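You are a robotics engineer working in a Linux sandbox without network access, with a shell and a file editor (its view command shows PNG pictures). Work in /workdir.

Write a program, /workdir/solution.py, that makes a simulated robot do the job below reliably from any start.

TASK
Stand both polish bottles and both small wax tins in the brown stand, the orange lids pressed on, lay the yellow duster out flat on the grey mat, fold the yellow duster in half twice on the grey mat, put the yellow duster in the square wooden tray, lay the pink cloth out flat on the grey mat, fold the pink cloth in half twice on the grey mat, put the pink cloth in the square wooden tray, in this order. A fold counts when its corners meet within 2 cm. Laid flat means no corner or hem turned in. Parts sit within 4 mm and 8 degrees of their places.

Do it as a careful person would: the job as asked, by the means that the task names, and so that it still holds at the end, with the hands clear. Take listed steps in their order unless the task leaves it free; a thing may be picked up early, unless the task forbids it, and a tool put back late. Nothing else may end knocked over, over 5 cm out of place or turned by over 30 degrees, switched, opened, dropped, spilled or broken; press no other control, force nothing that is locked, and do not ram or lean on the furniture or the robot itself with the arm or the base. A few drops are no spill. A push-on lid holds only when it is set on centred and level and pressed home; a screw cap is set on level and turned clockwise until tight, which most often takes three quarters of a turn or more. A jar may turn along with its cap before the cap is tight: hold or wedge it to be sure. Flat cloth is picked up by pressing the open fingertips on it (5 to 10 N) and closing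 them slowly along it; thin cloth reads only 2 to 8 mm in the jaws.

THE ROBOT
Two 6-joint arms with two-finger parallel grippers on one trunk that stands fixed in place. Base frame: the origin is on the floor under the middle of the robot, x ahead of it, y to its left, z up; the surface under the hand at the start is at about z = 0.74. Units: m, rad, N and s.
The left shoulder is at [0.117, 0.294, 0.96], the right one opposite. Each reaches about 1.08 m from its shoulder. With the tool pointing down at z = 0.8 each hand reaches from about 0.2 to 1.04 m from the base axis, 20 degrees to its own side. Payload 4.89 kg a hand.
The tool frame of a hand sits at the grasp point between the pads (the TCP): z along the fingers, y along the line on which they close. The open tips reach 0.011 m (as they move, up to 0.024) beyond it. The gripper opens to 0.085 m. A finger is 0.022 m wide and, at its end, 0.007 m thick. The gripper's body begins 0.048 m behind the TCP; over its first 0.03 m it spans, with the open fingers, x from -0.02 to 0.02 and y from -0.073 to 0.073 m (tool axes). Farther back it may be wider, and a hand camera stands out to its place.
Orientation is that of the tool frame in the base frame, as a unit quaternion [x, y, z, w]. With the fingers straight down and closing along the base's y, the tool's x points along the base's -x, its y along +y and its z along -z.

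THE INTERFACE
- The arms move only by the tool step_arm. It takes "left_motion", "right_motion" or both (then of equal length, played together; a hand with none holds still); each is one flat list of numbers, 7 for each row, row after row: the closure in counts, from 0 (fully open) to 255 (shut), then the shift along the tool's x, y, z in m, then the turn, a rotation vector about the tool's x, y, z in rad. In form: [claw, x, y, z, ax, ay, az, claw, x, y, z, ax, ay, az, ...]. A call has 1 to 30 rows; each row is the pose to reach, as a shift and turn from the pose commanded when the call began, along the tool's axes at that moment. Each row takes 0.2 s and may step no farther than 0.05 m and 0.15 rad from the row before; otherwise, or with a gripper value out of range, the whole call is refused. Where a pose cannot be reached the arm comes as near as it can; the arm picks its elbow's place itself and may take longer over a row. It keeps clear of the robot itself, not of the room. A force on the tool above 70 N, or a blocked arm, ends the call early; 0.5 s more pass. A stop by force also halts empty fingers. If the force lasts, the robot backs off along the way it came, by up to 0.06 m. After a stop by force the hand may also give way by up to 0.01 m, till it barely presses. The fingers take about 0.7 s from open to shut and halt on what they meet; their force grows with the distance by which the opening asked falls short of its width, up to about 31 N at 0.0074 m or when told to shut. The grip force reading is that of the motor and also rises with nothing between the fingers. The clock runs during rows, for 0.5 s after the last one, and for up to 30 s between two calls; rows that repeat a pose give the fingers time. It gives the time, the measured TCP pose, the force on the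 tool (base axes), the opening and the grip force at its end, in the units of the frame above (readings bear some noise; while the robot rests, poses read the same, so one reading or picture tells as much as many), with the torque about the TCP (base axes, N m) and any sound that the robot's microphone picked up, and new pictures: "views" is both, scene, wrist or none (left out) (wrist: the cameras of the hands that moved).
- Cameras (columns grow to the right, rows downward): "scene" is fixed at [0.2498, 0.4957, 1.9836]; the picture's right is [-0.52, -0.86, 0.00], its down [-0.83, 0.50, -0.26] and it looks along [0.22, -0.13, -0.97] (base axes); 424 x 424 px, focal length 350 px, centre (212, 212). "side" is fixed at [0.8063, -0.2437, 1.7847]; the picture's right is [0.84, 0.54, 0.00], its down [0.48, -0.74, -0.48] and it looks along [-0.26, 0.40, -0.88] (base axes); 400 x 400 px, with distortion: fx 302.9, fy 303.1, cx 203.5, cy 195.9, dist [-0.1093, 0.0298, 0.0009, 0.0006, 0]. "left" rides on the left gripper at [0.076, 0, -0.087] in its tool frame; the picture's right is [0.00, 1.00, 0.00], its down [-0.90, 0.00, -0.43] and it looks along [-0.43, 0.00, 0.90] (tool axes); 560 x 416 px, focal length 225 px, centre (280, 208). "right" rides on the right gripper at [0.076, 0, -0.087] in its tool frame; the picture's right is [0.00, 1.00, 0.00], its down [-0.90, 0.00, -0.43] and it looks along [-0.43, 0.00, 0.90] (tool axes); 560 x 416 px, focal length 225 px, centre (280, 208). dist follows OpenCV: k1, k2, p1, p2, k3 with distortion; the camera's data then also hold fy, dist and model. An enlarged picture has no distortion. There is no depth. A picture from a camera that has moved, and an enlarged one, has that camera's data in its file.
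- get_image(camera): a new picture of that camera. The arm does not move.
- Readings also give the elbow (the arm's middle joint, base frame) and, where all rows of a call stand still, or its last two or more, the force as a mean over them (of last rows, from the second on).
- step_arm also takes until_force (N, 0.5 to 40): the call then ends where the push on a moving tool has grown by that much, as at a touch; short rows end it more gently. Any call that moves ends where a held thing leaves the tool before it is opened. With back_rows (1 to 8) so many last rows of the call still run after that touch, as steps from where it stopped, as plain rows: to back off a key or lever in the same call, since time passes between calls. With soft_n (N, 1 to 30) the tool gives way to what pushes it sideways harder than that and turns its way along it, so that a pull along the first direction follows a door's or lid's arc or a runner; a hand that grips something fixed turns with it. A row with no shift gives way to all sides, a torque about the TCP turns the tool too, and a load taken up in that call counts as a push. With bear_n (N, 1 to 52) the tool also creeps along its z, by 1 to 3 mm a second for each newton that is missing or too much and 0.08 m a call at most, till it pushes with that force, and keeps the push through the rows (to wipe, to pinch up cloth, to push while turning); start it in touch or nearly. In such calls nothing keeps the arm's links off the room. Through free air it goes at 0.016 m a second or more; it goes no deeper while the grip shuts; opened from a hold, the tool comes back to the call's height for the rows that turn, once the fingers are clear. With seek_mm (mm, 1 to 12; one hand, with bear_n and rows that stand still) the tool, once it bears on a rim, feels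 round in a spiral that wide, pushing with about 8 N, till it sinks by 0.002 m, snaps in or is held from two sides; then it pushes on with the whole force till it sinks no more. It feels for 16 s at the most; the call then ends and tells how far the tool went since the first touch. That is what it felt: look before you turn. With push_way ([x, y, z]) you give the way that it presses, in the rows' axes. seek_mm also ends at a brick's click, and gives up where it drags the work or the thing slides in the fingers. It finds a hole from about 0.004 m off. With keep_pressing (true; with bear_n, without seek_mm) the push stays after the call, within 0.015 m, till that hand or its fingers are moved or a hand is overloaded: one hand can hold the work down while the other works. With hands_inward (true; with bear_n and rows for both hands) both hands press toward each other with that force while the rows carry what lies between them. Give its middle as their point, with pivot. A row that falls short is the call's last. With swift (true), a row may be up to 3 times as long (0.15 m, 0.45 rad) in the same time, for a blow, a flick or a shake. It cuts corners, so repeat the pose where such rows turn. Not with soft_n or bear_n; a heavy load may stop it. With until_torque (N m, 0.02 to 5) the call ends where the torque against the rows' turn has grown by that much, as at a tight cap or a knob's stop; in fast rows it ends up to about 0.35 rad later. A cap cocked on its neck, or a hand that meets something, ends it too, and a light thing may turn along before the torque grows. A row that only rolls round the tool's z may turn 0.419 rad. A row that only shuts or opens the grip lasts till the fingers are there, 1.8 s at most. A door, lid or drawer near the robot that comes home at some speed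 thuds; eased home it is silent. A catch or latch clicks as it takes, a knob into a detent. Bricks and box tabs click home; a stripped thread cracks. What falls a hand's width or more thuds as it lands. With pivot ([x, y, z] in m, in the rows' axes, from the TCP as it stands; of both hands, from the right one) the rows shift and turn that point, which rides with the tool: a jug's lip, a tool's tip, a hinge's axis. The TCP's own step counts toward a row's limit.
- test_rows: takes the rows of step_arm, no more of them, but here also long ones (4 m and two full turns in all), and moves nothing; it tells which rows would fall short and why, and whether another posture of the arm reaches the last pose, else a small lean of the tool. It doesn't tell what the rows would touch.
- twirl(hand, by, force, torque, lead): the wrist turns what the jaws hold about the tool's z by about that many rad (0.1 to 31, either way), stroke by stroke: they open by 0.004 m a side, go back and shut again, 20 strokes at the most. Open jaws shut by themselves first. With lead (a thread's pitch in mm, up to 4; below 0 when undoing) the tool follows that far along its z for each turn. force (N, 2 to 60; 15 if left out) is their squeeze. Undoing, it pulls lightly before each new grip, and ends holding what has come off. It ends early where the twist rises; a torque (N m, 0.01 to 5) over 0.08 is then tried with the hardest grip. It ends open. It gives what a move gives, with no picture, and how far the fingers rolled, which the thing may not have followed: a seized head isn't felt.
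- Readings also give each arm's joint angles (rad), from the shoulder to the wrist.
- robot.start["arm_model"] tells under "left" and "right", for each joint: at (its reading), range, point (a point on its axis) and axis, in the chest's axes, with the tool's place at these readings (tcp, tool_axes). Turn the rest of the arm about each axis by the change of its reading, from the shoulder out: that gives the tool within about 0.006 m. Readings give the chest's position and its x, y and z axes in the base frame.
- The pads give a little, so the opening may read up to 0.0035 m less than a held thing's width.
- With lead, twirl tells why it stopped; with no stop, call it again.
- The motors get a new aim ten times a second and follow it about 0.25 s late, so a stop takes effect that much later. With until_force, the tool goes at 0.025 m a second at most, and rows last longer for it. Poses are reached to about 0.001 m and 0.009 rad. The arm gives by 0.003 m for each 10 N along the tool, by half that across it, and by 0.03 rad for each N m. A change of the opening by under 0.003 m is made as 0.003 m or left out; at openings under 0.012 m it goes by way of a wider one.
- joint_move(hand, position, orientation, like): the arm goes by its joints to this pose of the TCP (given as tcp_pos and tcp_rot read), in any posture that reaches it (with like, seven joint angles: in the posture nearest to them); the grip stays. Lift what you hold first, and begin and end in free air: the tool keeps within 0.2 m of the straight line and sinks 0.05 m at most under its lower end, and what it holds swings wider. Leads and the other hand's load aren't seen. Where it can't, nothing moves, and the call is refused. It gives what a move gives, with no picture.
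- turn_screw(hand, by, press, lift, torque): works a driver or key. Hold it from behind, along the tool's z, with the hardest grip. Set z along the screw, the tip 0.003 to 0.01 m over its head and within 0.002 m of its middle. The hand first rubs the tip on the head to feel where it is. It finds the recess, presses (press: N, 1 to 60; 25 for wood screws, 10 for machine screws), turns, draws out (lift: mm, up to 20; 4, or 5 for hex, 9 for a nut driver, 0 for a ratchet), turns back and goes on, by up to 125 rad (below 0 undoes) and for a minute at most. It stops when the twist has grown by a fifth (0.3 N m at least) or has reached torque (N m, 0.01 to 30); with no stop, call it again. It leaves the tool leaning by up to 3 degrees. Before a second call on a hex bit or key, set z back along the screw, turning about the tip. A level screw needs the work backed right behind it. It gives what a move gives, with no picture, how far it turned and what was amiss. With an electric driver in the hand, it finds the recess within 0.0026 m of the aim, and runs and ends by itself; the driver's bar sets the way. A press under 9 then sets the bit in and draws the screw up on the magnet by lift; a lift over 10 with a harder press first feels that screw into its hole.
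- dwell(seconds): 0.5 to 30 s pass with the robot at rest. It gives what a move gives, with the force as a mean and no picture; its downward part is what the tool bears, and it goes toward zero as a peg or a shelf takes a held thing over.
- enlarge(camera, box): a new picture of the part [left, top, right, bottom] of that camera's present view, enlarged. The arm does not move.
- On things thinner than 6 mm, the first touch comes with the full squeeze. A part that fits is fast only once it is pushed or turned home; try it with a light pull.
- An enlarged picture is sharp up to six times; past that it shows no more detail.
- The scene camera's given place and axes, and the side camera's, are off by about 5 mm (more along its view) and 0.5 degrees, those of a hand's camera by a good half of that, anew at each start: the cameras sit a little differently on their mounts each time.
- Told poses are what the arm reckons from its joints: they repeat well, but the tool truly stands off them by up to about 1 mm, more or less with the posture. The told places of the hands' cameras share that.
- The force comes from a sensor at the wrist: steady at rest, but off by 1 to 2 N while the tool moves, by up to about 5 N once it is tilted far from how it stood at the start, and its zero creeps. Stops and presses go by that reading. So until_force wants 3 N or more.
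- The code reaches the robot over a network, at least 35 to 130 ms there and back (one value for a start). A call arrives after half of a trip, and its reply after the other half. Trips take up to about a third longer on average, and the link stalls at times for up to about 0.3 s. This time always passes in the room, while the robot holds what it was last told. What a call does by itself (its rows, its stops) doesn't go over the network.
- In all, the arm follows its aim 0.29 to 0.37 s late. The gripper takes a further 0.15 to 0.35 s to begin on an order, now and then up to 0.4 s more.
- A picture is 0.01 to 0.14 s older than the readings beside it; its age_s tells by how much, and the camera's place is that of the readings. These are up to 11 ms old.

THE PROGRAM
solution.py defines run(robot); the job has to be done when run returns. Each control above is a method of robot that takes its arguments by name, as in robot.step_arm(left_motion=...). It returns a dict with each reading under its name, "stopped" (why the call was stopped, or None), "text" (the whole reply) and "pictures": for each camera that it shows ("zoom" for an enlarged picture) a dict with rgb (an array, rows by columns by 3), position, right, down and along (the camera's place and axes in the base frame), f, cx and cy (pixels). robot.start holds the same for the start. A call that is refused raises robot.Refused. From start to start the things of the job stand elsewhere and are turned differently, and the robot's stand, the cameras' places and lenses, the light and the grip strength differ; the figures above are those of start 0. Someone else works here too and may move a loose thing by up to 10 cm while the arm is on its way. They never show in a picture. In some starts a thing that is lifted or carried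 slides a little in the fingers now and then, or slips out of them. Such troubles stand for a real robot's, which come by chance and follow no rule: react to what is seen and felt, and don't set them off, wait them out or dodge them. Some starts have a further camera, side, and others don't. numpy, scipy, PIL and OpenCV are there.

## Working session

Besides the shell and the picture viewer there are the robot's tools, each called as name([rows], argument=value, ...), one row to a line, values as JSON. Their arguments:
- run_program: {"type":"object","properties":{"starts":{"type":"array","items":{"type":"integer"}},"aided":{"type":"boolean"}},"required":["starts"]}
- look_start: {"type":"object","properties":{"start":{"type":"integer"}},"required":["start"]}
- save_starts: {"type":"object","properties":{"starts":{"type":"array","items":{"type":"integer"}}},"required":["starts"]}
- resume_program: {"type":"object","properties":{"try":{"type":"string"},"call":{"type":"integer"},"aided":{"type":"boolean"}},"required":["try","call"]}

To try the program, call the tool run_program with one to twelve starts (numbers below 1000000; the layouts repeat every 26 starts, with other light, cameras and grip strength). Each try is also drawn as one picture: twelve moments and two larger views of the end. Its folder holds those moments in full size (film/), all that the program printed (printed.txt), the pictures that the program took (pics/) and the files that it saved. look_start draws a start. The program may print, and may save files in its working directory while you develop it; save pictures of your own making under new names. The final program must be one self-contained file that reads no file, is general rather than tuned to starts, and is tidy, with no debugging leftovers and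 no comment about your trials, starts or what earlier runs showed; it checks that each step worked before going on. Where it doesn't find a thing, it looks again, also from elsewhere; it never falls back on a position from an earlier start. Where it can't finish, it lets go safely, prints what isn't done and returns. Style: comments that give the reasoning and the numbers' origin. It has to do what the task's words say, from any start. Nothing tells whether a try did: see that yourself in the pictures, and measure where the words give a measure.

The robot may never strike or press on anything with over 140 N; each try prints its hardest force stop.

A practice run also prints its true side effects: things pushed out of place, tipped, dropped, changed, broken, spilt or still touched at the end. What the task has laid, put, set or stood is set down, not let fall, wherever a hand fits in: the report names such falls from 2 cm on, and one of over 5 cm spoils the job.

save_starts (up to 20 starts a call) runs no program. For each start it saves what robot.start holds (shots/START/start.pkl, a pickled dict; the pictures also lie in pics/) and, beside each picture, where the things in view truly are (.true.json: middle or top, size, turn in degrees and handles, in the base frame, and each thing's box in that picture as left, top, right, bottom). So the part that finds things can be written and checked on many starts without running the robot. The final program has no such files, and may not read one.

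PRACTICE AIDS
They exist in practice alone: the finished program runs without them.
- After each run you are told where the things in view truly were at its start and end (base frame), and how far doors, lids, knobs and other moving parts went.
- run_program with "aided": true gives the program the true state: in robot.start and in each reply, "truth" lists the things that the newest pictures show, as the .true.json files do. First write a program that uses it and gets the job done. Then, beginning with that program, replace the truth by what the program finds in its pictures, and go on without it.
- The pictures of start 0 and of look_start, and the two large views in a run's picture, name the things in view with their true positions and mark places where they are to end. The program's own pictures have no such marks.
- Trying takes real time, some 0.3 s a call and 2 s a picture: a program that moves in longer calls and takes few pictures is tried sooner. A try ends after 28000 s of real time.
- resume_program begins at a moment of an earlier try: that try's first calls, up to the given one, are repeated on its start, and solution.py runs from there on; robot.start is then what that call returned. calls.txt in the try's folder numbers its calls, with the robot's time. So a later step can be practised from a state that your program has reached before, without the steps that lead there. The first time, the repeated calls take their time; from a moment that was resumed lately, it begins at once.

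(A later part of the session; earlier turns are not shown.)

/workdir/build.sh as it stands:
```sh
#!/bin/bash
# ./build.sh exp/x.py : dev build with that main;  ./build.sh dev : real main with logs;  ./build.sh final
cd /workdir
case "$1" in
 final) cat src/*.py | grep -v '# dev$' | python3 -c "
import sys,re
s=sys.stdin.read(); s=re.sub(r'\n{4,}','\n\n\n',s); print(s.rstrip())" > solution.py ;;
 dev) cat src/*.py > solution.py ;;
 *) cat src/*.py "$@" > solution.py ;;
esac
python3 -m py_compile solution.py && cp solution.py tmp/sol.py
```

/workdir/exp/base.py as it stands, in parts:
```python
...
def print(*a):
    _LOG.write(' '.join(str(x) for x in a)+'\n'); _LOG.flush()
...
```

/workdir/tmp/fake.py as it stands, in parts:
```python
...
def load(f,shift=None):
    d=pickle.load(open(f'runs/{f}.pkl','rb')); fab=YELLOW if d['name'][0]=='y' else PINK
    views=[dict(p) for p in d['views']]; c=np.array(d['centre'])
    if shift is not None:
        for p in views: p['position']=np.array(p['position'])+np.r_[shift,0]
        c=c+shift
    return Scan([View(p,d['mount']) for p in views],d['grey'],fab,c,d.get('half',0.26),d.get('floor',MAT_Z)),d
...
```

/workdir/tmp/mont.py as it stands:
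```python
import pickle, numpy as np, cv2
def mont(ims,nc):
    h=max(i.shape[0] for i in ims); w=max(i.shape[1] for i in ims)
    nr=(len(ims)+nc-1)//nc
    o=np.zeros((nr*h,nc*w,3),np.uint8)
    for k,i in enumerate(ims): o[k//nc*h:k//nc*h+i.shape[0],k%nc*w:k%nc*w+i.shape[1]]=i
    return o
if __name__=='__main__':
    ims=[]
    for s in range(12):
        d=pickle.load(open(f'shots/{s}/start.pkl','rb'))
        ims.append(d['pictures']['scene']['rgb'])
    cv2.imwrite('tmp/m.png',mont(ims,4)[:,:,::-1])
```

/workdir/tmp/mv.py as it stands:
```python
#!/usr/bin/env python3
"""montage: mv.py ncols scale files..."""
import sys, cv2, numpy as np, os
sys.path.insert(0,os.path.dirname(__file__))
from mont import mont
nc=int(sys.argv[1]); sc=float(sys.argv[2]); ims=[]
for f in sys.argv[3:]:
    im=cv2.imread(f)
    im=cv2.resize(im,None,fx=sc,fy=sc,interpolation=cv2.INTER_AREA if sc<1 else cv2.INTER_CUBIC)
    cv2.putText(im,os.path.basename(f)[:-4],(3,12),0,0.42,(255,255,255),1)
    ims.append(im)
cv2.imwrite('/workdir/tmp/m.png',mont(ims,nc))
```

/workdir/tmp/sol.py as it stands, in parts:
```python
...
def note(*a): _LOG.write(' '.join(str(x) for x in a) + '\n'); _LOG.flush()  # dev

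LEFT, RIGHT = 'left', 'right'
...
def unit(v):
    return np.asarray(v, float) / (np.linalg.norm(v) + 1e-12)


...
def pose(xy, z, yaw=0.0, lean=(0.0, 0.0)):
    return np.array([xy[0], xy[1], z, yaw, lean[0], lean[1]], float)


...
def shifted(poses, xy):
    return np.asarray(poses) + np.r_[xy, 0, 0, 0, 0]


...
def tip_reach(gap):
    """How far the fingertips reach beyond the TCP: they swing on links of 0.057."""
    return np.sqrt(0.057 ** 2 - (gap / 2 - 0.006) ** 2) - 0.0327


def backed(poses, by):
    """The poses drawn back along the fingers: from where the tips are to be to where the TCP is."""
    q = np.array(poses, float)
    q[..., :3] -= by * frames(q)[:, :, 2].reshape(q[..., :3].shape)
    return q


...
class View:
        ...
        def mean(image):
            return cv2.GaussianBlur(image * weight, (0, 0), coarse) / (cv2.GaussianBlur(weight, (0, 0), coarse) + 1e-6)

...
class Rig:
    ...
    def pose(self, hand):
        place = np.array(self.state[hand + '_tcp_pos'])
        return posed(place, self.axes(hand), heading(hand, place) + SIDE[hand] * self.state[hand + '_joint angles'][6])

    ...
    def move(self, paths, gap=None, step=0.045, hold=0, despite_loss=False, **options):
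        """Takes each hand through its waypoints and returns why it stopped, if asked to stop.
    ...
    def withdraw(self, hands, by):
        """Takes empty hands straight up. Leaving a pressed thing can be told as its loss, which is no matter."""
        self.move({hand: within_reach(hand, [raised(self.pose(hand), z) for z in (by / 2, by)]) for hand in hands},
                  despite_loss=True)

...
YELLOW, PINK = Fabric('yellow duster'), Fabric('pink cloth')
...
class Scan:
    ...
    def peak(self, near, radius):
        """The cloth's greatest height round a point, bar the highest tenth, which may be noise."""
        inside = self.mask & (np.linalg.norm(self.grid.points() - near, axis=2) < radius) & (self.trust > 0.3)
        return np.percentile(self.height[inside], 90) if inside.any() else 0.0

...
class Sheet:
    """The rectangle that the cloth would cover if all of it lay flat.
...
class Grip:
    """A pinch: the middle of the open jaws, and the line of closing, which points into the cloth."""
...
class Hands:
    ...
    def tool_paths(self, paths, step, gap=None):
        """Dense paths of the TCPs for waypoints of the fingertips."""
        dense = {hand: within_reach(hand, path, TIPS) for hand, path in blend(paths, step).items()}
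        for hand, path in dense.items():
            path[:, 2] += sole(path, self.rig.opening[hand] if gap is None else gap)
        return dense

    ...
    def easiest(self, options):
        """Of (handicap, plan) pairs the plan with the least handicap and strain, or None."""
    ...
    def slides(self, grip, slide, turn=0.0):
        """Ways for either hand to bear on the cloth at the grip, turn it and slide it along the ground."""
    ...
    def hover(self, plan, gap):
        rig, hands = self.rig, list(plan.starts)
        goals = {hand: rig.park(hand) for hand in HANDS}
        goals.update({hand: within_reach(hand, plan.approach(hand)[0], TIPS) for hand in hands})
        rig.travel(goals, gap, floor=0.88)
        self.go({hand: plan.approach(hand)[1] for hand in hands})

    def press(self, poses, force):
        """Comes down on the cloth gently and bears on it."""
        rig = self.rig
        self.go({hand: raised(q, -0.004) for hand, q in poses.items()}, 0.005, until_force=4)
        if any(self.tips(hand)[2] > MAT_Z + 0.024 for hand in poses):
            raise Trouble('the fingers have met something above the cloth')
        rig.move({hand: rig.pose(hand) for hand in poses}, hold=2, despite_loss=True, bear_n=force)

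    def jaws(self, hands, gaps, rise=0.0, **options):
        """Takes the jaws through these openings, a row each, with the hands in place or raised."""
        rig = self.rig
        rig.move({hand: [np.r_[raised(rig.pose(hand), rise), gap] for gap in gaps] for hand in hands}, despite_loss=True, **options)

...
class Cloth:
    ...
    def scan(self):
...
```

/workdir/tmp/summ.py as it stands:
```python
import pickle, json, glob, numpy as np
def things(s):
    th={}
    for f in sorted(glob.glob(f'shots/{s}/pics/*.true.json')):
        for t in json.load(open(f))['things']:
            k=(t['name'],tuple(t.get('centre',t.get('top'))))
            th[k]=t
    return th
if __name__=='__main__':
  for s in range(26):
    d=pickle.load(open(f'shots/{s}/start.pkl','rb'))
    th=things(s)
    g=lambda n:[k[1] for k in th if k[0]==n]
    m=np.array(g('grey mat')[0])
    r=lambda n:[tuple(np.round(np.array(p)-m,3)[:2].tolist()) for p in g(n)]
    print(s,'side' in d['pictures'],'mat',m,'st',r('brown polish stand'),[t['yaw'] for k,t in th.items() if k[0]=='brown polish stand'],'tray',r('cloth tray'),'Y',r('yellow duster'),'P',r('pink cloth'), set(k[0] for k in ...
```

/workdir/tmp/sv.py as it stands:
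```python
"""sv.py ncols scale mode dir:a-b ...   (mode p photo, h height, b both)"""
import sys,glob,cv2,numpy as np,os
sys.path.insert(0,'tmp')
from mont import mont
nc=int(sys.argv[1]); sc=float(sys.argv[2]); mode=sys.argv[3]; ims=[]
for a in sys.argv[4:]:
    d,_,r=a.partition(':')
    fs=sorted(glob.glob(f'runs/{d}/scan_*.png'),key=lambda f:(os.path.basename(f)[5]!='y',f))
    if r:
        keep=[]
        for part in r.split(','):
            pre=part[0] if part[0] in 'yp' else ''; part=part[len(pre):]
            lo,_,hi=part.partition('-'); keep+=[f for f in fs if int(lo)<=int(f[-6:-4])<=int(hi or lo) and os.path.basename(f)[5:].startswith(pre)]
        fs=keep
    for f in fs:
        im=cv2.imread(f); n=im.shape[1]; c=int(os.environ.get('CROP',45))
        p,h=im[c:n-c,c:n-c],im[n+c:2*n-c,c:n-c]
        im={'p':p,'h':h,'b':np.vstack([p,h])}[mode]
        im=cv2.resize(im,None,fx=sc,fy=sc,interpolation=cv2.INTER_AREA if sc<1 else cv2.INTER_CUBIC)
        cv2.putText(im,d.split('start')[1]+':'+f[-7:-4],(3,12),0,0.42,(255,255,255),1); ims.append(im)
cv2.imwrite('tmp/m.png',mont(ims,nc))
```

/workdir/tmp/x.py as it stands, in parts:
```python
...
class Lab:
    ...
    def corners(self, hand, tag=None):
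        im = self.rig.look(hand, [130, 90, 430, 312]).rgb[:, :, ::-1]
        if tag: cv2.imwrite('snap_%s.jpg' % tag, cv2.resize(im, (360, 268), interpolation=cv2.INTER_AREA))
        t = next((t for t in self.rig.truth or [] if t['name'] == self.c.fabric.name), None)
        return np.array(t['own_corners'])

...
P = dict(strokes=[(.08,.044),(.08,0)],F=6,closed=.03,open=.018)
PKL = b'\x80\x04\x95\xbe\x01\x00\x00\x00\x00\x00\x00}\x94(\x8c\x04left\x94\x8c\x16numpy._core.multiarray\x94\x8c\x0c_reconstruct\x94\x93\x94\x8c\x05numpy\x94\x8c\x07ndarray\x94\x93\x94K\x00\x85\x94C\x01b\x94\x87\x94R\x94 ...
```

View /workdir/tmp/m.png

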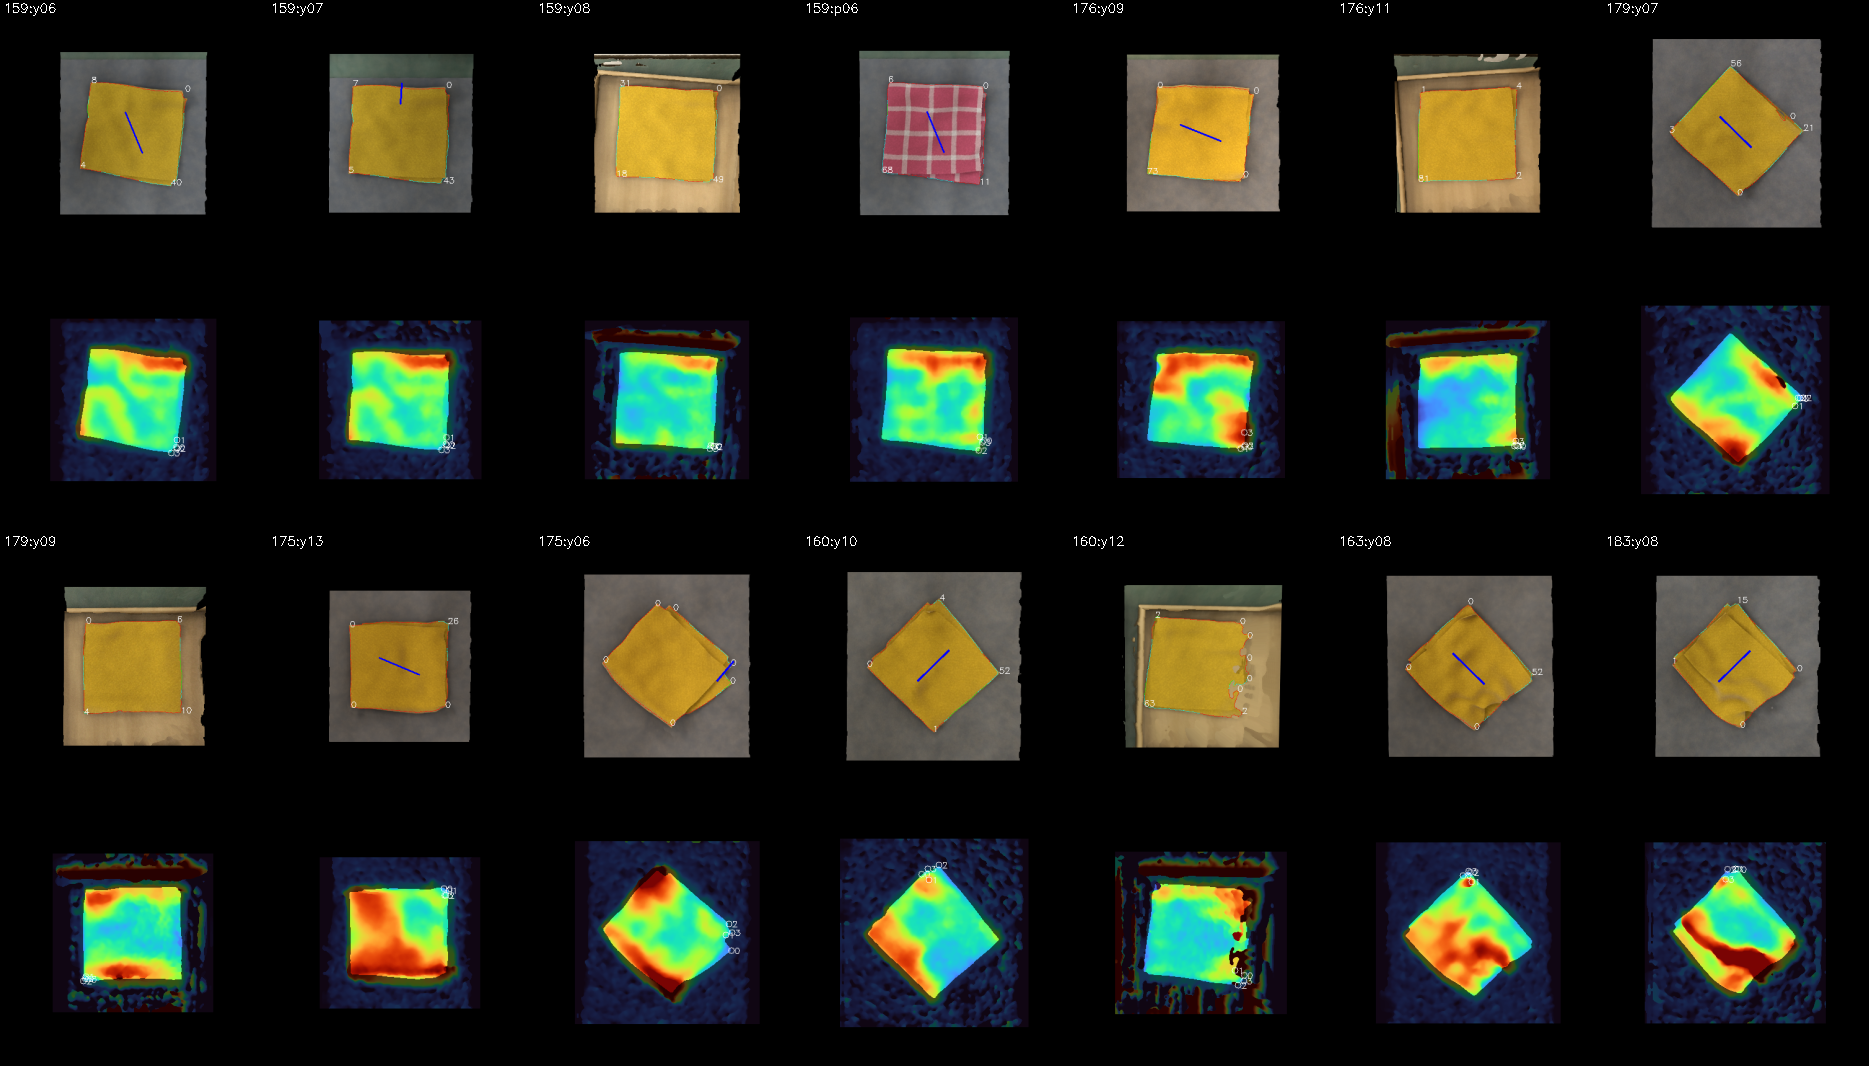

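```bash
cd /workdir; cat tmp/go3.sh exp/lab2.py; sed -n 1,276p src/30_rig.py | sed -n 1,175p
```

```text
#!/bin/bash
cd /workdir; (cat exp/lab2.py $1; echo "P = $2"; python3 -c "print('PKL =', open('runs/${3:-063_start157}/rig.pkl','rb').read())") > tmp/x.py; ./build.sh tmp/x.py


def lay2(length, drag):
    return np.array([[0, length + 0.03], [0.1 * drag, length + 0.008], [drag, 0.87 * length],
                     [0.4 * length + 0.95 * drag, 0.54 * length + 0.011],
                     [length + 0.85 * drag, RELEASE_Z + 0.012], [length + drag + 0.005, RELEASE_Z]])


class Lab:
    def __init__(self, robot, pkl, fabric, place):
        self.rig = rig = Rig(robot)
        rig.mount, rig.grey, rig.mat = pickle.loads(pkl)
        rig.corner = rig.mat + WALLS
        for h in HANDS: rig.opening[h] = min(JAW, rig.gap(h))
        st = rig.mat + [-0.015, -0.411]
        rig.keep_clear_of('stand', st, way(np.pi / 2), STAND_HALF, SEAT[LID] + LID.height)
        self.hands = Hands(rig); self.tray = Tray(rig); self.tray.along = way(np.pi / 2)
        self.c = Cloth(rig, self.hands, self.tray, fabric); self.c.place = np.array(place)

    def corners(self, hand, tag=None):
        im = self.rig.look(hand, [130, 90, 430, 312]).rgb[:, :, ::-1]
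        if tag: cv2.imwrite('snap_%s.jpg' % tag, cv2.resize(im, (360, 268), interpolation=cv2.INTER_AREA))
        t = next((t for t in self.rig.truth or [] if t['name'] == self.c.fabric.name), None)
        return np.array(t['own_corners'])

    def pleat(self, scan, grips, length, quarters, site, tips=(1.1, 0.9, 0.6, 0), drags=(0.11, 0.08)):
        c, hands = self.c, self.hands
        for tip in tips:
            def options():
                for k, drag in itertools.product(quarters, drags):
                    pull, curve = way(k * np.pi / 2), lay2(length / 2 - sum(a - b for a, b in P['strokes']) / 2 + P.get('dl', 0), drag)
                    line = c.line(curve, pull, site - drag / 2 * pull)
                    sets = [dict(zip(HANDS, o)) for o in (grips, grips[::-1])] if len(grips) == 2 else [{h: grips[0]} for h in HANDS]
                    for gs in sets:
                        for handicap, plan in hands.hangs(gs, curve, dist(grips[0].xy, grips[-1].xy), line, pull, tip=tip):
                            yield handicap + 8 * (0.11 - drag), plan
            plan = hands.easiest(options())
            if plan: break
        note('PLEAT', 'tip', tip, plan.pull.round(2), round(plan.turn, 2), {h: q[3:].round(2) for h, q in plan.starts.items()})
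        return plan

    def do(self, scan, plan):
        c, hands = self.c, self.hands
        V['peek'] = True
        c.lift(scan, plan); hands.peek(plan, 'up')
        hands.go({hand: path[:1] for hand, path in plan.down.items()}, 0.015)
        hands.go({hand: path[1:3] for hand, path in plan.down.items()}, 0.015)
        hands.go({hand: path[3:4] for hand, path in plan.down.items()}, 0.03)
        hands.go({hand: path[4:] for hand, path in plan.down.items()}, 0.03)
        hands.release(plan)
        c.place = np.mean([p[-1][:2] for p in plan.down.values()], axis=0) - 0.06 * plan.pull
        c.open_side = -plan.pull

    def fold1(self, scan, gap=0.046, inset=0.014):
        k = int(scan.hems[1].length + scan.hems[3].length > scan.hems[0].length + scan.hems[2].length)
        grips = [Grip(hem.at(hem.length / 2) + inset * hem.inward, hem.along, gap, pleat=PLEAT) for hem in scan.hems[k::2]]
        plan = self.pleat(scan, grips, LONG, (1, 3), self.c.strip_site)
        cs = np.array(self.c.truth['own_corners'])
        self.below = (cs[:, :2] - scan.middle) @ turned(plan.pull, -plan.turn) > 0
        self.do(scan, plan)
        return plan

# ---------------------------------------------------------------------------------------------
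# The robot: moves, looks and what it has learnt about its cameras and the bench
# ---------------------------------------------------------------------------------------------
TRAVEL_Z = 0.93     # the fingertips clear the bottles in the stand (0.84) by 6 cm


class Rig:
    def __init__(self, robot):
        self.robot = robot
        self.state = robot.start
        self.opening = {hand: JAW for hand in HANDS}
        self.mount = {hand: np.zeros(6) for hand in HANDS}
        self.grey = {}      # the mat's colour as each hand's camera sees it
        self.pressed = False
        self.snaps = 0
        self.caution = 0.0  # more room that is asked for after the robot has balked at a free move
        self.mat = None
        self.corner = np.array([np.inf, np.inf])    # where the two walls meet
        self.boxes = {}     # things to keep clear of, each as its lowest and its highest corner

    # ----- readings

    def axes(self, hand):
        return Rotation.from_quat(self.state[hand + '_tcp_rot']).as_matrix()

    def pose(self, hand):
        place = np.array(self.state[hand + '_tcp_pos'])
        return posed(place, self.axes(hand), heading(hand, place) + SIDE[hand] * self.state[hand + '_joint angles'][6])

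    def gap(self, hand):
        return self.state[hand + '_finger_gap']

    def force(self, hand):
        return np.array(self.state.get(hand + '_mean force', self.state[hand + '_wrist_force']))

    def on_bench(self, xy, margin=0.0):
        return np.all((BENCH[0] - margin < xy - self.mat) & (xy - self.mat < BENCH[1] + margin), axis=-1)

    # ----- moving

    def clearance(self, paths, resting=None):
        """The least room to walls, bench and other arm along dense paths; below 0 if out of reach.
        A hand with no path stays where it is, or at its resting pose if one is given."""
        poses = {**(resting or {hand: self.pose(hand) for hand in HANDS}), **paths}
        arms = {hand: Posture(hand, poses[hand]) for hand in HANDS}
        if not all(arms[hand].in_reach().all() for hand in paths):
            return -1.0
        return min([arms[LEFT].gap_to(arms[RIGHT]).min()]
                   + [arms[hand].room(self.corner, self.boxes.values()).min() for hand in paths])

    def move(self, paths, gap=None, step=0.045, hold=0, despite_loss=False, **options):
        """Takes each hand through its waypoints and returns why it stopped, if asked to stop.

        A waypoint is a pose, or a pose with the opening as a seventh number. gap is an opening to
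        go to on the way to the first waypoint, hold a number of rows to stand still at the end.
        With despite_loss the move goes on to its end even if a held thing leaves the fingers.
        """
        full = {}
        for hand, path in paths.items():
            full[hand] = [np.r_[self.pose(hand), self.opening[hand]]]
            for q in np.atleast_2d(path) if np.ndim(path[0]) == 0 else path:
                opening = q[6] if len(q) > 6 else full[hand][-1][6] if gap is None else gap
                full[hand].append(np.r_[q[:6], opening])
            full[hand] += full[hand][-1:] * hold
        rows = blend(full, step)
        while len(next(iter(rows.values()))):
            ends = {hand: rows[hand][:30][-1] for hand in rows}
            shift = max(dist(self.pose(hand)[:3], ends[hand][:3]) for hand in rows)
            motions = {hand + '_motion': self._rows(hand, rows[hand][:30]) for hand in rows}
            try:
                self.state = self.robot.step_arm(**motions, **options)
            except self.robot.Refused as refusal:
                raise Trouble(str(refusal)) from refusal
            ex = [l for l in self.state['text'].split('\n') if not l.startswith(('time', 'left_', 'right_', 'chest', 'left joints', 'right joints', 'pictures')) and 'changed by as much' not in l]  # dev
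            if ex: note('  !!', self.state['time'], ex)  # dev
            self.opening.update({hand: ends[hand][6] for hand in rows})
            self.snaps += any('snap' in line for line in self.state['text'].split('\n') if 'heard' in line)
            stopped = self.state['stopped']
            if stopped and 'as much as was asked' in stopped:
                return stopped
            lost = stopped and despite_loss and re.search(r'row (\d+).*left the tool', stopped)
            if stopped and not lost:
                raise Trouble(stopped)
            # A press leaves the hand's aim up to 2 cm under its place, so the next lift ends low.
            limit = 0.03 if self.pressed else 0.012
            self.pressed = 'bear_n' in options or (self.pressed and shift < 0.01)
            if not (self.pressed or lost) and any(dist(self.pose(hand)[:3], ends[hand][:3]) > limit for hand in rows):
                raise Trouble('a hand fell short of its pose')
            done = int(lost[1]) - 1 if lost else 30
            rows = blend({hand: [np.r_[self.pose(hand), self.opening[hand]], *rows[hand][done:]] for hand in rows}, 0.049)
        return None

    def _rows(self, hand, poses):
        """Poses as step_arm rows: shifts and turns from the present pose, in the tool's axes."""
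        axes = self.axes(hand)
        shift = (poses[:, :3] - self.state[hand + '_tcp_pos']) @ axes
        turn = Rotation.from_matrix(axes.T @ frames(poses)).as_rotvec()
        closure = np.clip(255 * (1 - poses[:, 6] / JAW), 0, 255)
        return np.column_stack([closure, shift, turn]).ravel().tolist()

    def set_gap(self, hands, gap, **options):
        return self.move({hand: self.pose(hand) for hand in hands}, gap, **options)

    def withdraw(self, hands, by):
        """Takes empty hands straight up. Leaving a pressed thing can be told as its loss, which is no matter."""
        self.move({hand: within_reach(hand, [raised(self.pose(hand), z) for z in (by / 2, by)]) for hand in hands},
                  despite_loss=True)

    def keep_clear_of(self, name, middle, along, half, top):
        """Notes a box on the bench, with 15 mm to spare for the open fingers."""
        extent = np.abs(along) * half[0] + np.abs(across(along)) * half[1] + 0.015
        self.boxes[name] = (np.r_[middle - extent, 0], np.r_[middle + extent, top + 0.015])

    @staticmethod
    def route(starts, goals, floor):
        """Dense paths to the goals that rise to floor first and come down from it last."""
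        paths = {}
        for hand, goal in goals.items():
            here = starts[hand]
            far = dist(here[:2], goal[:2]) > 0.02 or abs(here[3] - goal[3]) > 0.2
            low = floor if far else 0
            paths[hand] = [here, at_height(here, max(here[2], low)), at_height(goal, max(goal[2], low)), goal]
        dense = blend(paths)
        moving = np.any([np.abs(np.diff(np.vstack([paths[hand][0], dense[hand]]), axis=0)).max(axis=1) > 1e-6
                         for hand in goals], axis=0)
        moving[-1] = True
        return {hand: within_reach(hand, dense[hand][moving]) for hand in goals}

    def travel(self, goals, gap=None, floor=TRAVEL_Z, hold=0):
        """Free moves to the goals: together if there is room, else in turn, higher up or by way of the parks."""
        def orders(aims):
            singly = [{hand: aims[hand]} for hand in aims]
            return [[aims], singly, singly[::-1]][:2 * len(aims) - 1]

        self.get_clear()
        best = (-0.015, None)       # the balls stand out from the true arm by more than that
        detours = [[]] + orders({hand: self.park(hand) for hand in HANDS})
        if len(goals) == 2:
            # The hands turn while they are still well apart.
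            apart = 0.13 * unit(goals[LEFT][:2] - goals[RIGHT][:2])
            wide = {hand: within_reach(hand, shifted(raised(goals[hand], 0.05), SIDE[hand] * apart)) for hand in HANDS}
            detours += [detour + order for detour in detours[:2] for order in orders(wide)]
        for detour, height, order in itertools.product(detours, (floor, 1.02), orders(goals)):
            here, legs, room = {hand: self.pose(hand) for hand in HANDS}, [], np.inf
            for aims in detour + order:
                legs.append(self.route(here, aims, height))
                room = min(room, self.clearance(legs[-1], here))
                here.update({hand: path[-1] for hand, path in legs[-1].items()})
            best = max(best, (room, legs), key=lambda option: option[0])
            if room > 0.005 + self.caution:
                break
        if best[1] is None:
            raise Trouble('there is no clear way for the hands')
        if best[0] < 0.005 or len(best[1]) > 1: note('  travel', round(best[0], 3), len(best[1]))  # dev
        try:
            for paths in best[1]:
                self.move(paths, gap, 0.049, hold)
        except Trouble:
            self.caution += 0.02
            self.get_clear()
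            raise
        self.caution = max(0.0, self.caution - 0.005)

    def get_clear(self):
        """Steps out of a tight spot, from which no free move would pass the test."""
        barred = set()
        for _ in range(6):
            here = {hand: self.pose(hand) for hand in HANDS}
            if not -1 < self.clearance(here) < 0.003 + self.caution:
                return
            steps = {(hand, k): within_reach(hand, shifted(raised(here[hand], 0.02), 0.03 * way(k * np.pi / 4)))
                     for hand in HANDS for k in range(8) if (hand, k) not in barred}
            hand, k = max(steps, key=lambda key: self.clearance({**here, key[0]: steps[key]}))
            note('  getclear', self.clearance(here), hand, k)  # dev
```

```bash
cd /workdir; grep -E "^(scan|FOLD|PAIR|IRON|DRAG|ONE)" runs/072_start175/log.txt | cut -c1-200 | head -12; grep -n "" runs/072_start175/calls.txt | sed -n '95,135p' | cut -c1-90
```

```text
scan y 1 57.4 81 area 0.0122 open 0.17 e1 171 e2 230 [0.72, 0.0, 0.0, 0.0, 0.0, 0.0, 0.0, 0.0, 0.0, 0.0, 0.0] [[0.435, 0.68, 0.741], [0.424, 0.749, 0.741], [0.299, 0.865, 0.741], [0.407, 0.735, 0.772]
ONE ['left'] [0. 1.] 0.05 -1.6 False
scan y 2 106.8 266 area 0.0393 open 0.45 e1 195 e2 372 [0.04, 0.02, 0.0, 0.0, 1.0] [[0.556, 0.591, 0.743], [0.543, 0.342, 0.768], [0.541, 0.219, 0.747], [0.591, 0.399, 0.743]]
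PAIR 0.14 False 0.12 [1. 0.] flip 0.43
scan y 3 164.0 440 area 0.0687 open 0.75 e1 205 e2 365 [0.62, 0.0, 0.0, 0.0, 1.0] [[0.502, 0.349, 0.757], [0.752, 0.39, 0.745], [0.736, 0.186, 0.756], [0.454, 0.179, 0.743]]
PAIR 0.8 True 0.25 [1. 0.] plain 0.39
scan y 4 215.8 591 area 0.0915 open 0.99 e1 290 e2 428 [0.91, 0.98, 1.0, 0.72] [[0.405, 0.167, 0.761], [0.398, 0.456, 0.743], [0.711, 0.452, 0.751], [0.711, 0.164, 0.743]]
FOLD1 tip 0.85 span 0.265 [-0. -1.] -1.56 [array([0., 0.]), array([0., 0.])]
scan y 5 276.5 758 area 0.0465 open 0.51 e1 13 e2 296 [1.0, 1.0, 0.51, 0.99] [[0.468, 0.363, 0.762], [0.758, 0.37, 0.746], [0.755, 0.372, 0.743], [0.462, 0.369, 0.752]]
FOLD2 hump 0.05 tip 1.1 span 0.109 left -0.8 [array([ 0.  , -0.35]), array([-0.  ,  0.35])]
scan y 6 336.2 1010 area 0.0239 open 0.28 e1 28 e2 43 [0.0, 0.0, 0.0, 0.0, 0.0, 0.0] [[0.643, 0.287, 0.743], [0.634, 0.262, 0.751], [0.639, 0.244, 0.746], [0.644, 0.258, 0.743]]
ONE ['left'] [0. 1.] 0.04 2.4 False
95:95 183.4 s step_arm
96:96 189.1 s step_arm
97:97 190.5 s step_arm
98:98 192.6 s step_arm
99:99 196.4 s step_arm
100:100 197.9 s step_arm
101:101 201.0 s step_arm
102:102 202.3 s step_arm
103:103 205.7 s step_arm
104:104 209.8 s step_arm
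105:105 209.8 s get_image
106:106 209.9 s enlarge
107:107 211.8 s step_arm
108:108 211.9 s enlarge
109:109 213.8 s step_arm
110:110 213.9 s enlarge
111:111 215.8 s step_arm
112:112 215.9 s enlarge
113:113 227.5 s step_arm
114:114 228.6 s step_arm
115:115 231.7 s step_arm
116:116 233.0 s step_arm
117:117 233.0 s enlarge
118:118 241.0 s step_arm
119:119 248.0 s step_arm
120:120 249.5 s step_arm
121:121 249.5 s enlarge
122:122 254.4 s step_arm
123:123 254.5 s enlarge
124:124 258.2 s step_arm
125:125 260.7 s step_arm
126:126 260.8 s enlarge
127:127 262.3 s step_arm
128:128 263.8 s step_arm
129:129 265.1 s step_arm
130:130 267.8 s step_arm
131:131 270.6 s step_arm
132:132 270.6 s get_image
133:133 270.7 s enlarge
134:134 272.6 s step_arm
135:135 272.6 s enlarge
```

```bash
cd /workdir; cat > exp/m1.py <<'E'


def crimp(L, tip, inward, pin, out, shut, force, reopen, tag):
    rig, hands = L.rig, L.hands
    gap = 0.013
    grip = Grip(tip + (pin - gap / 2) * inward, inward, gap, force, tilt=P.get('tilt', 0.06))
    plan = hands.easiest(hands.slides(grip, -(pin - out - gap) / 2 * inward))
    (hand, grip), = plan.grips.items()
    hands.hover(plan, grip.gap)
    hands.press(plan.starts, grip.force)
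    start, rows = rig.pose(hand), []
    for run in np.arange(0.002, (pin - out - gap) / 2 + 0.0005, 0.002):
        g = gap + 2 * run
        rise = tip_reach(g) - tip_reach(gap) + np.sin(grip.tilt) * run
        rows.append(np.r_[backed(shifted(start, run * plan.pull), rise), g])
    rig.move({hand: rows}, despite_loss=True, bear_n=force)
    L.corners(hand, tag + 'a')
    q = hands.tips(hand); q[4:] += grip.tilt * inward
    rig.move(hands.tool_paths({hand: [hands.tips(hand), q, q]}, 0.004), despite_loss=True, bear_n=force)
    hands.jaws([hand], [*np.linspace(g, g - shut, 4)[1:], g - shut, g - shut], bear_n=force)
    c = L.corners(hand, tag + 'b'); note('   tent', rig.gap(hand), c)
    if reopen: hands.jaws([hand], [*np.linspace(g - shut, g, 4)[1:], g + 0.003, g + 0.003], bear_n=force)
    rig.withdraw([hand], 0.07)
    return L.corners(hand, tag + 'c')


def run(robot):
    L = Lab(robot, PKL, YELLOW, (0.55, 0.31))
    c0 = L.corners(LEFT)
    tips = np.array(P['tips']); mid = tips.mean(0)
    def rep(tag, c): note(tag, [(int(round((c[i, :2] - tips[i]) @ unit(mid - tips[i]) * 1000)), int(round(c[i, 2] * 1000 - 742))) for i in range(4)])
    rep('before', c0)
    for n, (i, pin, out, shut, force, reopen) in enumerate(P['do']):
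        rep('after %s' % (P['do'][n],), crimp(L, tips[i], unit(mid - tips[i]), pin, out, shut, force, reopen, str(n)))
    L.c.scan()
E
export PYTHONPATH=$PYTHONPATH:tmp; ./build.sh dev; python3 - <<'E'
from fake import *
s,d=load('072_start175/scan_y04'); sh=Sheet(s); c=np.array(d['truth']['own_corners'])
T=np.array([sh.middle+(sh.half*[a,b])@sh.axes for a in(-1,1) for b in(-1,1)])
print([T[np.argmin(np.linalg.norm(T-x[:2],axis=1))].round(4).tolist() for x in c], c, [round(s.peak(x[:2],0.03),4) for x in c])
E
python3 tmp/sv.py 4 1.2 b 072_start175:y4 072_start167:y17 072_start163:y6 072_start160:y8
```

```text
[[0.397, 0.1608], [0.397, 0.4538], [0.712, 0.4538], [0.712, 0.1608]] [[0.405 0.167 0.761]
 [0.398 0.456 0.743]
 [0.711 0.452 0.751]
 [0.711 0.164 0.743]] [np.float64(0.0069), np.float64(0.0034), np.float64(0.0065), np.float64(0.006)]
```

View /workdir/tmp/m.png

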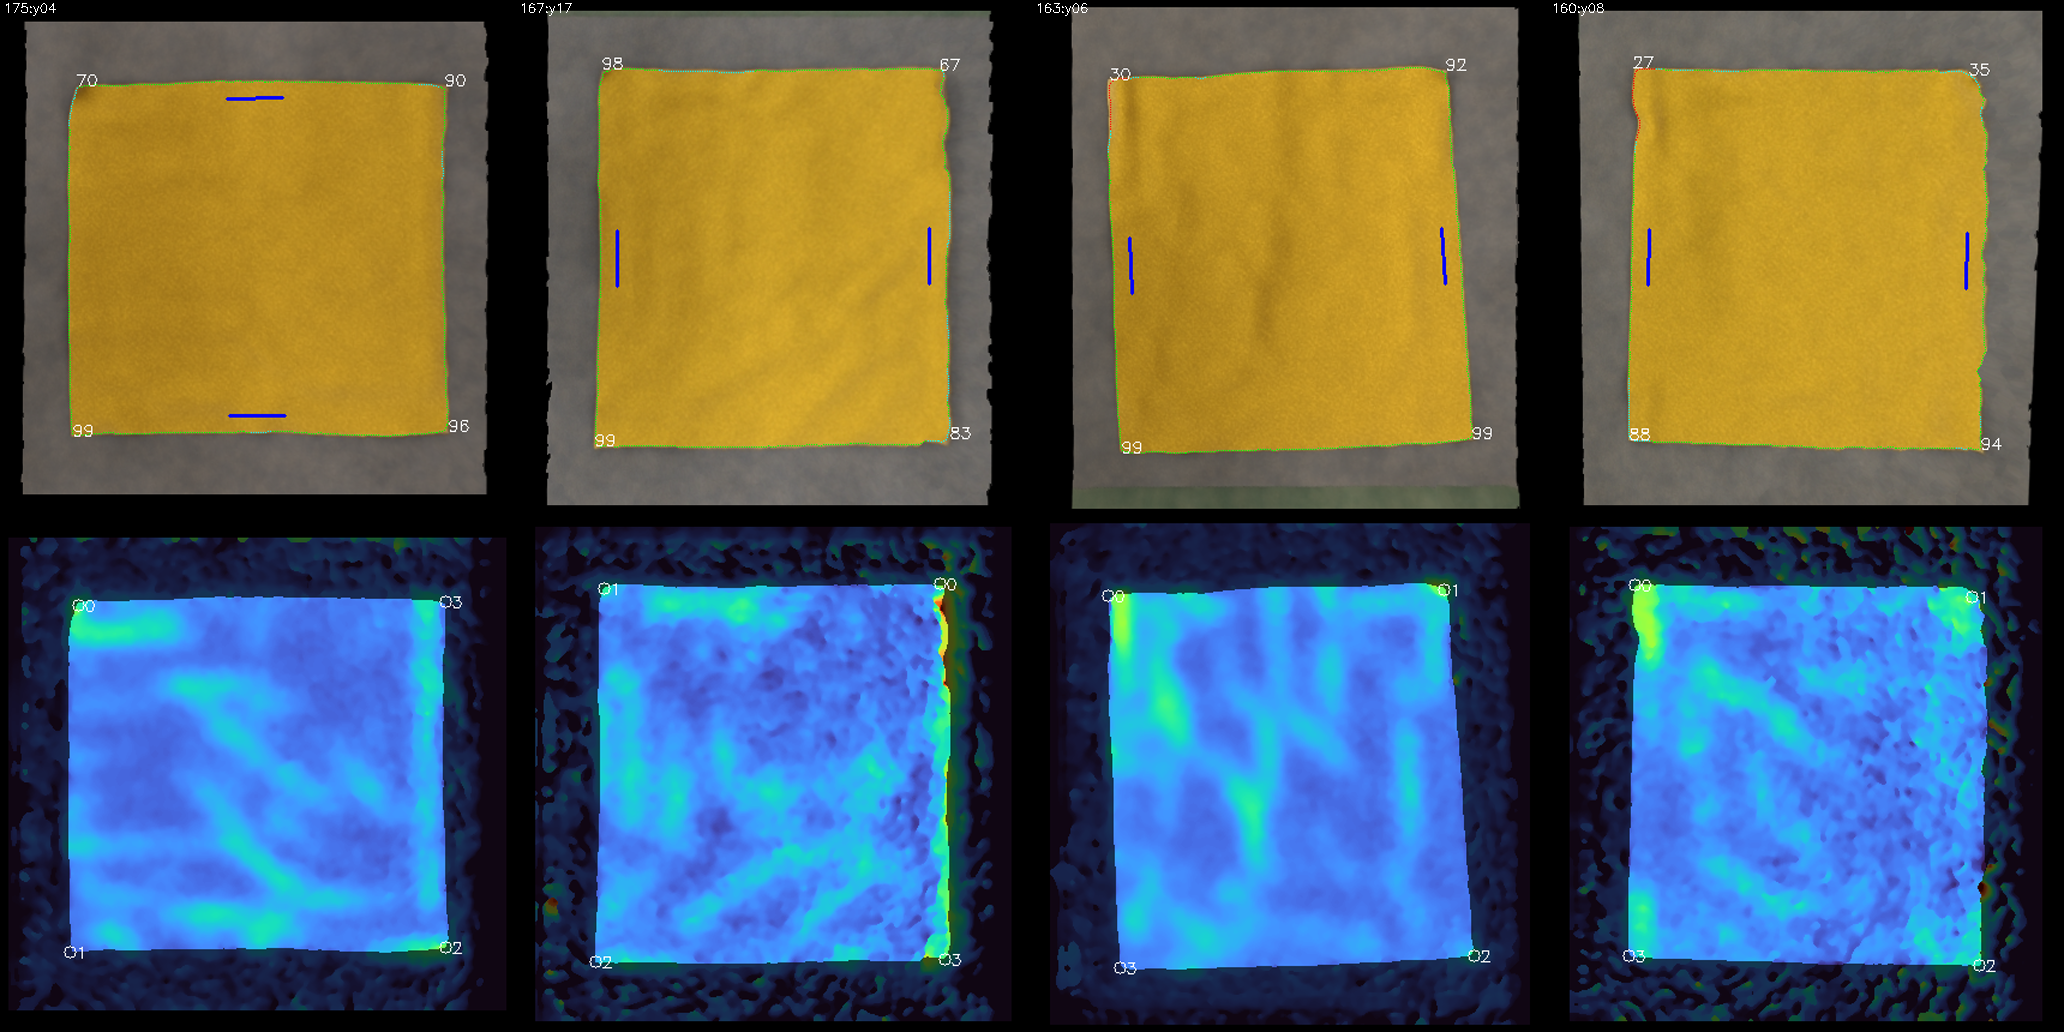

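```bash
cd /workdir; tmp/go3.sh exp/m1.py "dict(tips=[[0.397, 0.1608], [0.398, 0.456], [0.714, 0.455], [0.711, 0.164]], do=[(0,0.046,0.008,0.008,5,0),(2,0.046,0.008,0.008,5,0)])" 072_start175
```

```text
(no output)
```

resume_program(try="072_start175", call=112, aided=true)

```text
start 175: the program ran to its end; ended at 255 s after 33 calls; force stops 0; side effects: none; picture: runs/073_start175/film.png
truly, at the start (base frame, m): small wax tin middle [0.307, -0.107, 0.758], turned 38.0 degrees; polish bottle middle [0.353, -0.181, 0.783], turned 8.0 degrees; small wax tin middle [0.303, -0.025, 0.758], turned -10.0 degrees; polish bottle middle [0.387, -0.011, 0.783], turned -155.0 degrees; orange tin lid middle [0.255, 0.055, 0.747], turned -82.0 degrees; orange tin lid middle [0.355, 0.065, 0.747], turned -6.0 degrees; yellow duster middle [0.377, 0.779, 0.766], its own corners [[0.435, 0.68, 0.741], [0.424, 0.749, 0.741], [0.299, 0.865, 0.741], [0.407, 0.735, 0.772]], 17% lying open; grey mat top [0.505, 0.355, 0.742], turned -90.0 degrees; cloth tray top [0.687, -0.064, 0.747], turned -93.0 degrees; pink cloth middle [0.626, 0.806, 0.758], its own corners [[0.598, 0.891, 0.741], [0.597, 0.831, 0.741], [0.648, 0.65, 0.763], [0.551, 0.865, 0.742]], 30% lying open; brown polish stand middle [0.49, -0.056, 0.755], turned -90.0 degrees; square wooden tray middle [0.687, -0.064, 0.757], turned -93.0 degrees
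truly, at the end (base frame, m): small wax tin middle [0.307, -0.107, 0.758], turned 38.0 degrees; polish bottle middle [0.353, -0.181, 0.783], turned 8.0 degrees; small wax tin middle [0.303, -0.025, 0.758], turned -10.0 degrees; polish bottle middle [0.387, -0.011, 0.783], turned -155.0 degrees; orange tin lid middle [0.255, 0.055, 0.747], turned -82.0 degrees; orange tin lid middle [0.355, 0.065, 0.747], turned -6.0 degrees; yellow duster middle [0.555, 0.309, 0.744], its own corners [[0.405, 0.167, 0.757], [0.4, 0.456, 0.743], [0.71, 0.452, 0.748], [0.71, 0.164, 0.744]], 99% lying open; grey mat top [0.505, 0.355, 0.742], turned -90.0 degrees; cloth tray top [0.687, -0.064, 0.747], turned -93.0 degrees; pink cloth middle [0.626, 0.806, 0.758], its own corners [[0.598, 0.891, 0.741], [0.597, 0.831, 0.741], [0.648, 0.65, 0.763], [0.551, 0.865, 0.742]], 30% lying open; brown polish stand middle [0.49, -0.056, 0.755], turned -90.0 degrees; square wooden tray middle [0.687, -0.064, 0.757], turned -93.0 degrees; orange t-shirt middle [0.455, -0.394, 0.752], its own corners (two of the hem, then the upper outer ends) [[0.261, -0.391, 0.745], [0.257, -0.404, 0.765], [0.409, -0.476, 0.759], [0.404, -0.314, 0.759]], the middle of its top edge [0.565, -0.408, 0.759], 37% lying open
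```

```bash
cd /workdir; d=$(ls -d runs/073*); grep -v plans $d/log.txt | cut -c1-220; python3 tmp/mv.py 3 1.3 $d/snap_*.jpg
```

```text
before [(10, 19), (0, 1), (4, 9), (0, 1)]
   tent 0.0288 [[0.402 0.164 0.742]
 [0.398 0.456 0.743]
 [0.71  0.452 0.751]
 [0.71  0.164 0.743]]
after (0, 0.046, 0.008, 0.008, 5, 0) [(7, 15), (0, 1), (5, 9), (1, 1)]
   tent 0.028 [[0.405 0.167 0.757]
 [0.4   0.456 0.743]
 [0.707 0.451 0.742]
 [0.71  0.164 0.744]]
after (2, 0.046, 0.008, 0.008, 5, 0) [(10, 15), (1, 1), (5, 6), (1, 2)]
scan y 1 254.9 512 area 0.0913 open 0.99 e1 289 e2 426 [0.88, 0.93, 1.0, 0.78] [[0.405, 0.167, 0.757], [0.4, 0.456, 0.743], [0.71, 0.452, 0.748], [0.71, 0.164, 0.744]]
```

View /workdir/tmp/m.png

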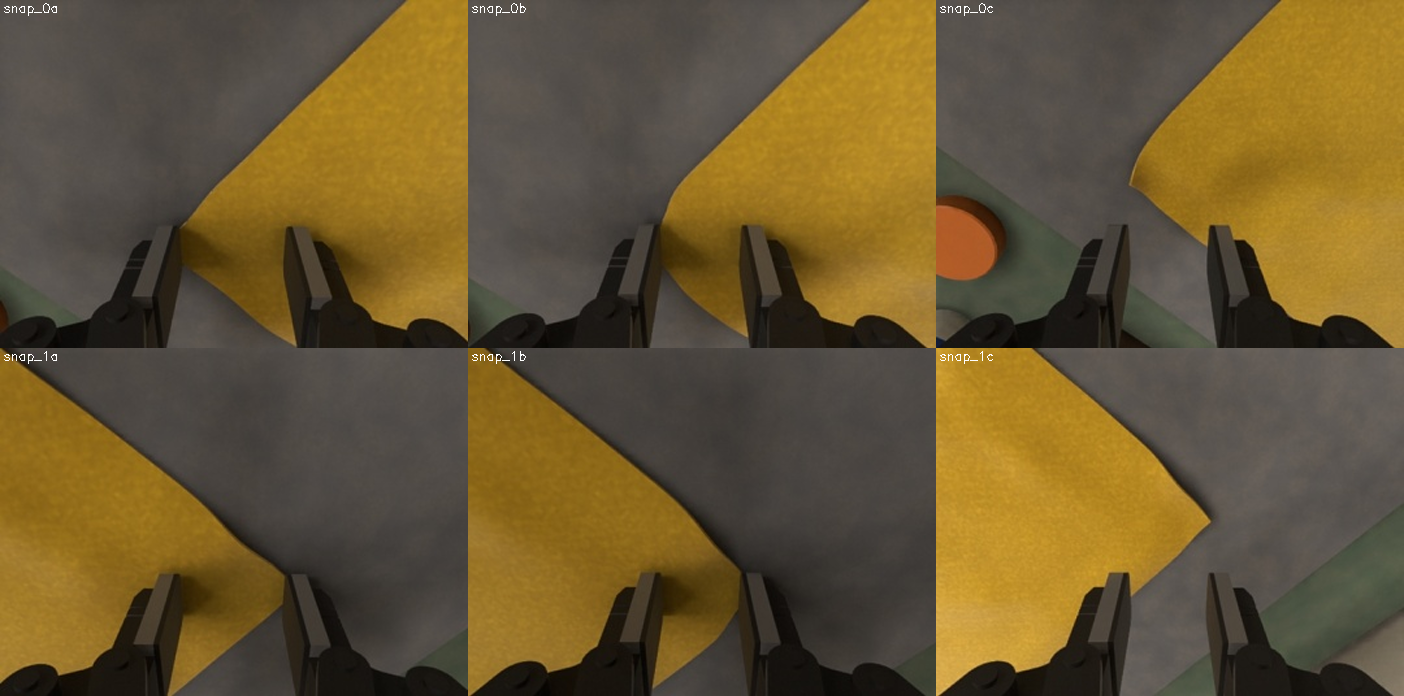

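```bash
cd /workdir; tmp/go3.sh exp/m1.py "dict(tips=[[0.397, 0.1608], [0.398, 0.456], [0.714, 0.455], [0.711, 0.164]], do=[(0,0.042,0.007,0.022,5,0),(2,0.042,0.007,0.022,5,1)])" 072_start175; sed -i 's/^    L.c.scan()$//' solution.py
```

```text
(no output)
```

resume_program(try="072_start175", call=112, aided=true)

```text
start 175: the program ran to its end; ended at 249 s after 24 calls; force stops 0; side effects: none; picture: runs/074_start175/film.png
truly, at the start (base frame, m): small wax tin middle [0.307, -0.107, 0.758], turned 38.0 degrees; polish bottle middle [0.353, -0.181, 0.783], turned 8.0 degrees; small wax tin middle [0.303, -0.025, 0.758], turned -10.0 degrees; polish bottle middle [0.387, -0.011, 0.783], turned -155.0 degrees; orange tin lid middle [0.255, 0.055, 0.747], turned -82.0 degrees; orange tin lid middle [0.355, 0.065, 0.747], turned -6.0 degrees; yellow duster middle [0.377, 0.779, 0.766], its own corners [[0.435, 0.68, 0.741], [0.424, 0.749, 0.741], [0.299, 0.865, 0.741], [0.407, 0.735, 0.772]], 17% lying open; grey mat top [0.505, 0.355, 0.742], turned -90.0 degrees; cloth tray top [0.687, -0.064, 0.747], turned -93.0 degrees; pink cloth middle [0.626, 0.806, 0.758], its own corners [[0.598, 0.891, 0.741], [0.597, 0.831, 0.741], [0.648, 0.65, 0.763], [0.551, 0.865, 0.742]], 30% lying open; brown polish stand middle [0.49, -0.056, 0.755], turned -90.0 degrees; square wooden tray middle [0.687, -0.064, 0.757], turned -93.0 degrees
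truly, at the end (base frame, m): small wax tin middle [0.307, -0.107, 0.758], turned 38.0 degrees; polish bottle middle [0.353, -0.181, 0.783], turned 8.0 degrees; small wax tin middle [0.303, -0.025, 0.758], turned -10.0 degrees; polish bottle middle [0.387, -0.011, 0.783], turned -155.0 degrees; orange tin lid middle [0.255, 0.055, 0.747], turned -82.0 degrees; orange tin lid middle [0.355, 0.065, 0.747], turned -6.0 degrees; yellow duster middle [0.555, 0.309, 0.744], its own corners [[0.406, 0.17, 0.753], [0.401, 0.456, 0.743], [0.708, 0.449, 0.75], [0.709, 0.164, 0.744]], 98% lying open; grey mat top [0.505, 0.355, 0.742], turned -90.0 degrees; cloth tray top [0.687, -0.064, 0.747], turned -93.0 degrees; pink cloth middle [0.626, 0.806, 0.758], its own corners [[0.598, 0.891, 0.741], [0.597, 0.831, 0.741], [0.648, 0.65, 0.763], [0.551, 0.865, 0.742]], 30% lying open; brown polish stand middle [0.49, -0.056, 0.755], turned -90.0 degrees; square wooden tray middle [0.687, -0.064, 0.757], turned -93.0 degrees; orange t-shirt middle [0.455, -0.394, 0.752], its own corners (two of the hem, then the upper outer ends) [[0.261, -0.391, 0.745], [0.257, -0.404, 0.765], [0.409, -0.476, 0.759], [0.404, -0.314, 0.759]], the middle of its top edge [0.565, -0.408, 0.759], 37% lying open
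```

```bash
cd /workdir; d=$(ls -d runs/074*); grep -v plans $d/log.txt | cut -c1-220; python3 tmp/mv.py 3 1.1 $d/snap_*.jpg
```

```text
before [(10, 19), (0, 1), (4, 9), (0, 1)]
   tent 0.0092 [[0.409 0.17  0.742]
 [0.394 0.449 0.743]
 [0.704 0.447 0.751]
 [0.703 0.159 0.744]]
after (0, 0.042, 0.007, 0.022, 5, 0) [(6, 12), (2, 1), (13, 9), (2, 2)]
   tent 0.01 [[0.406 0.17  0.753]
 [0.401 0.456 0.743]
 [0.697 0.44  0.748]
 [0.709 0.164 0.744]]
after (2, 0.042, 0.007, 0.022, 5, 1) [(13, 11), (2, 1), (8, 8), (1, 2)]
```

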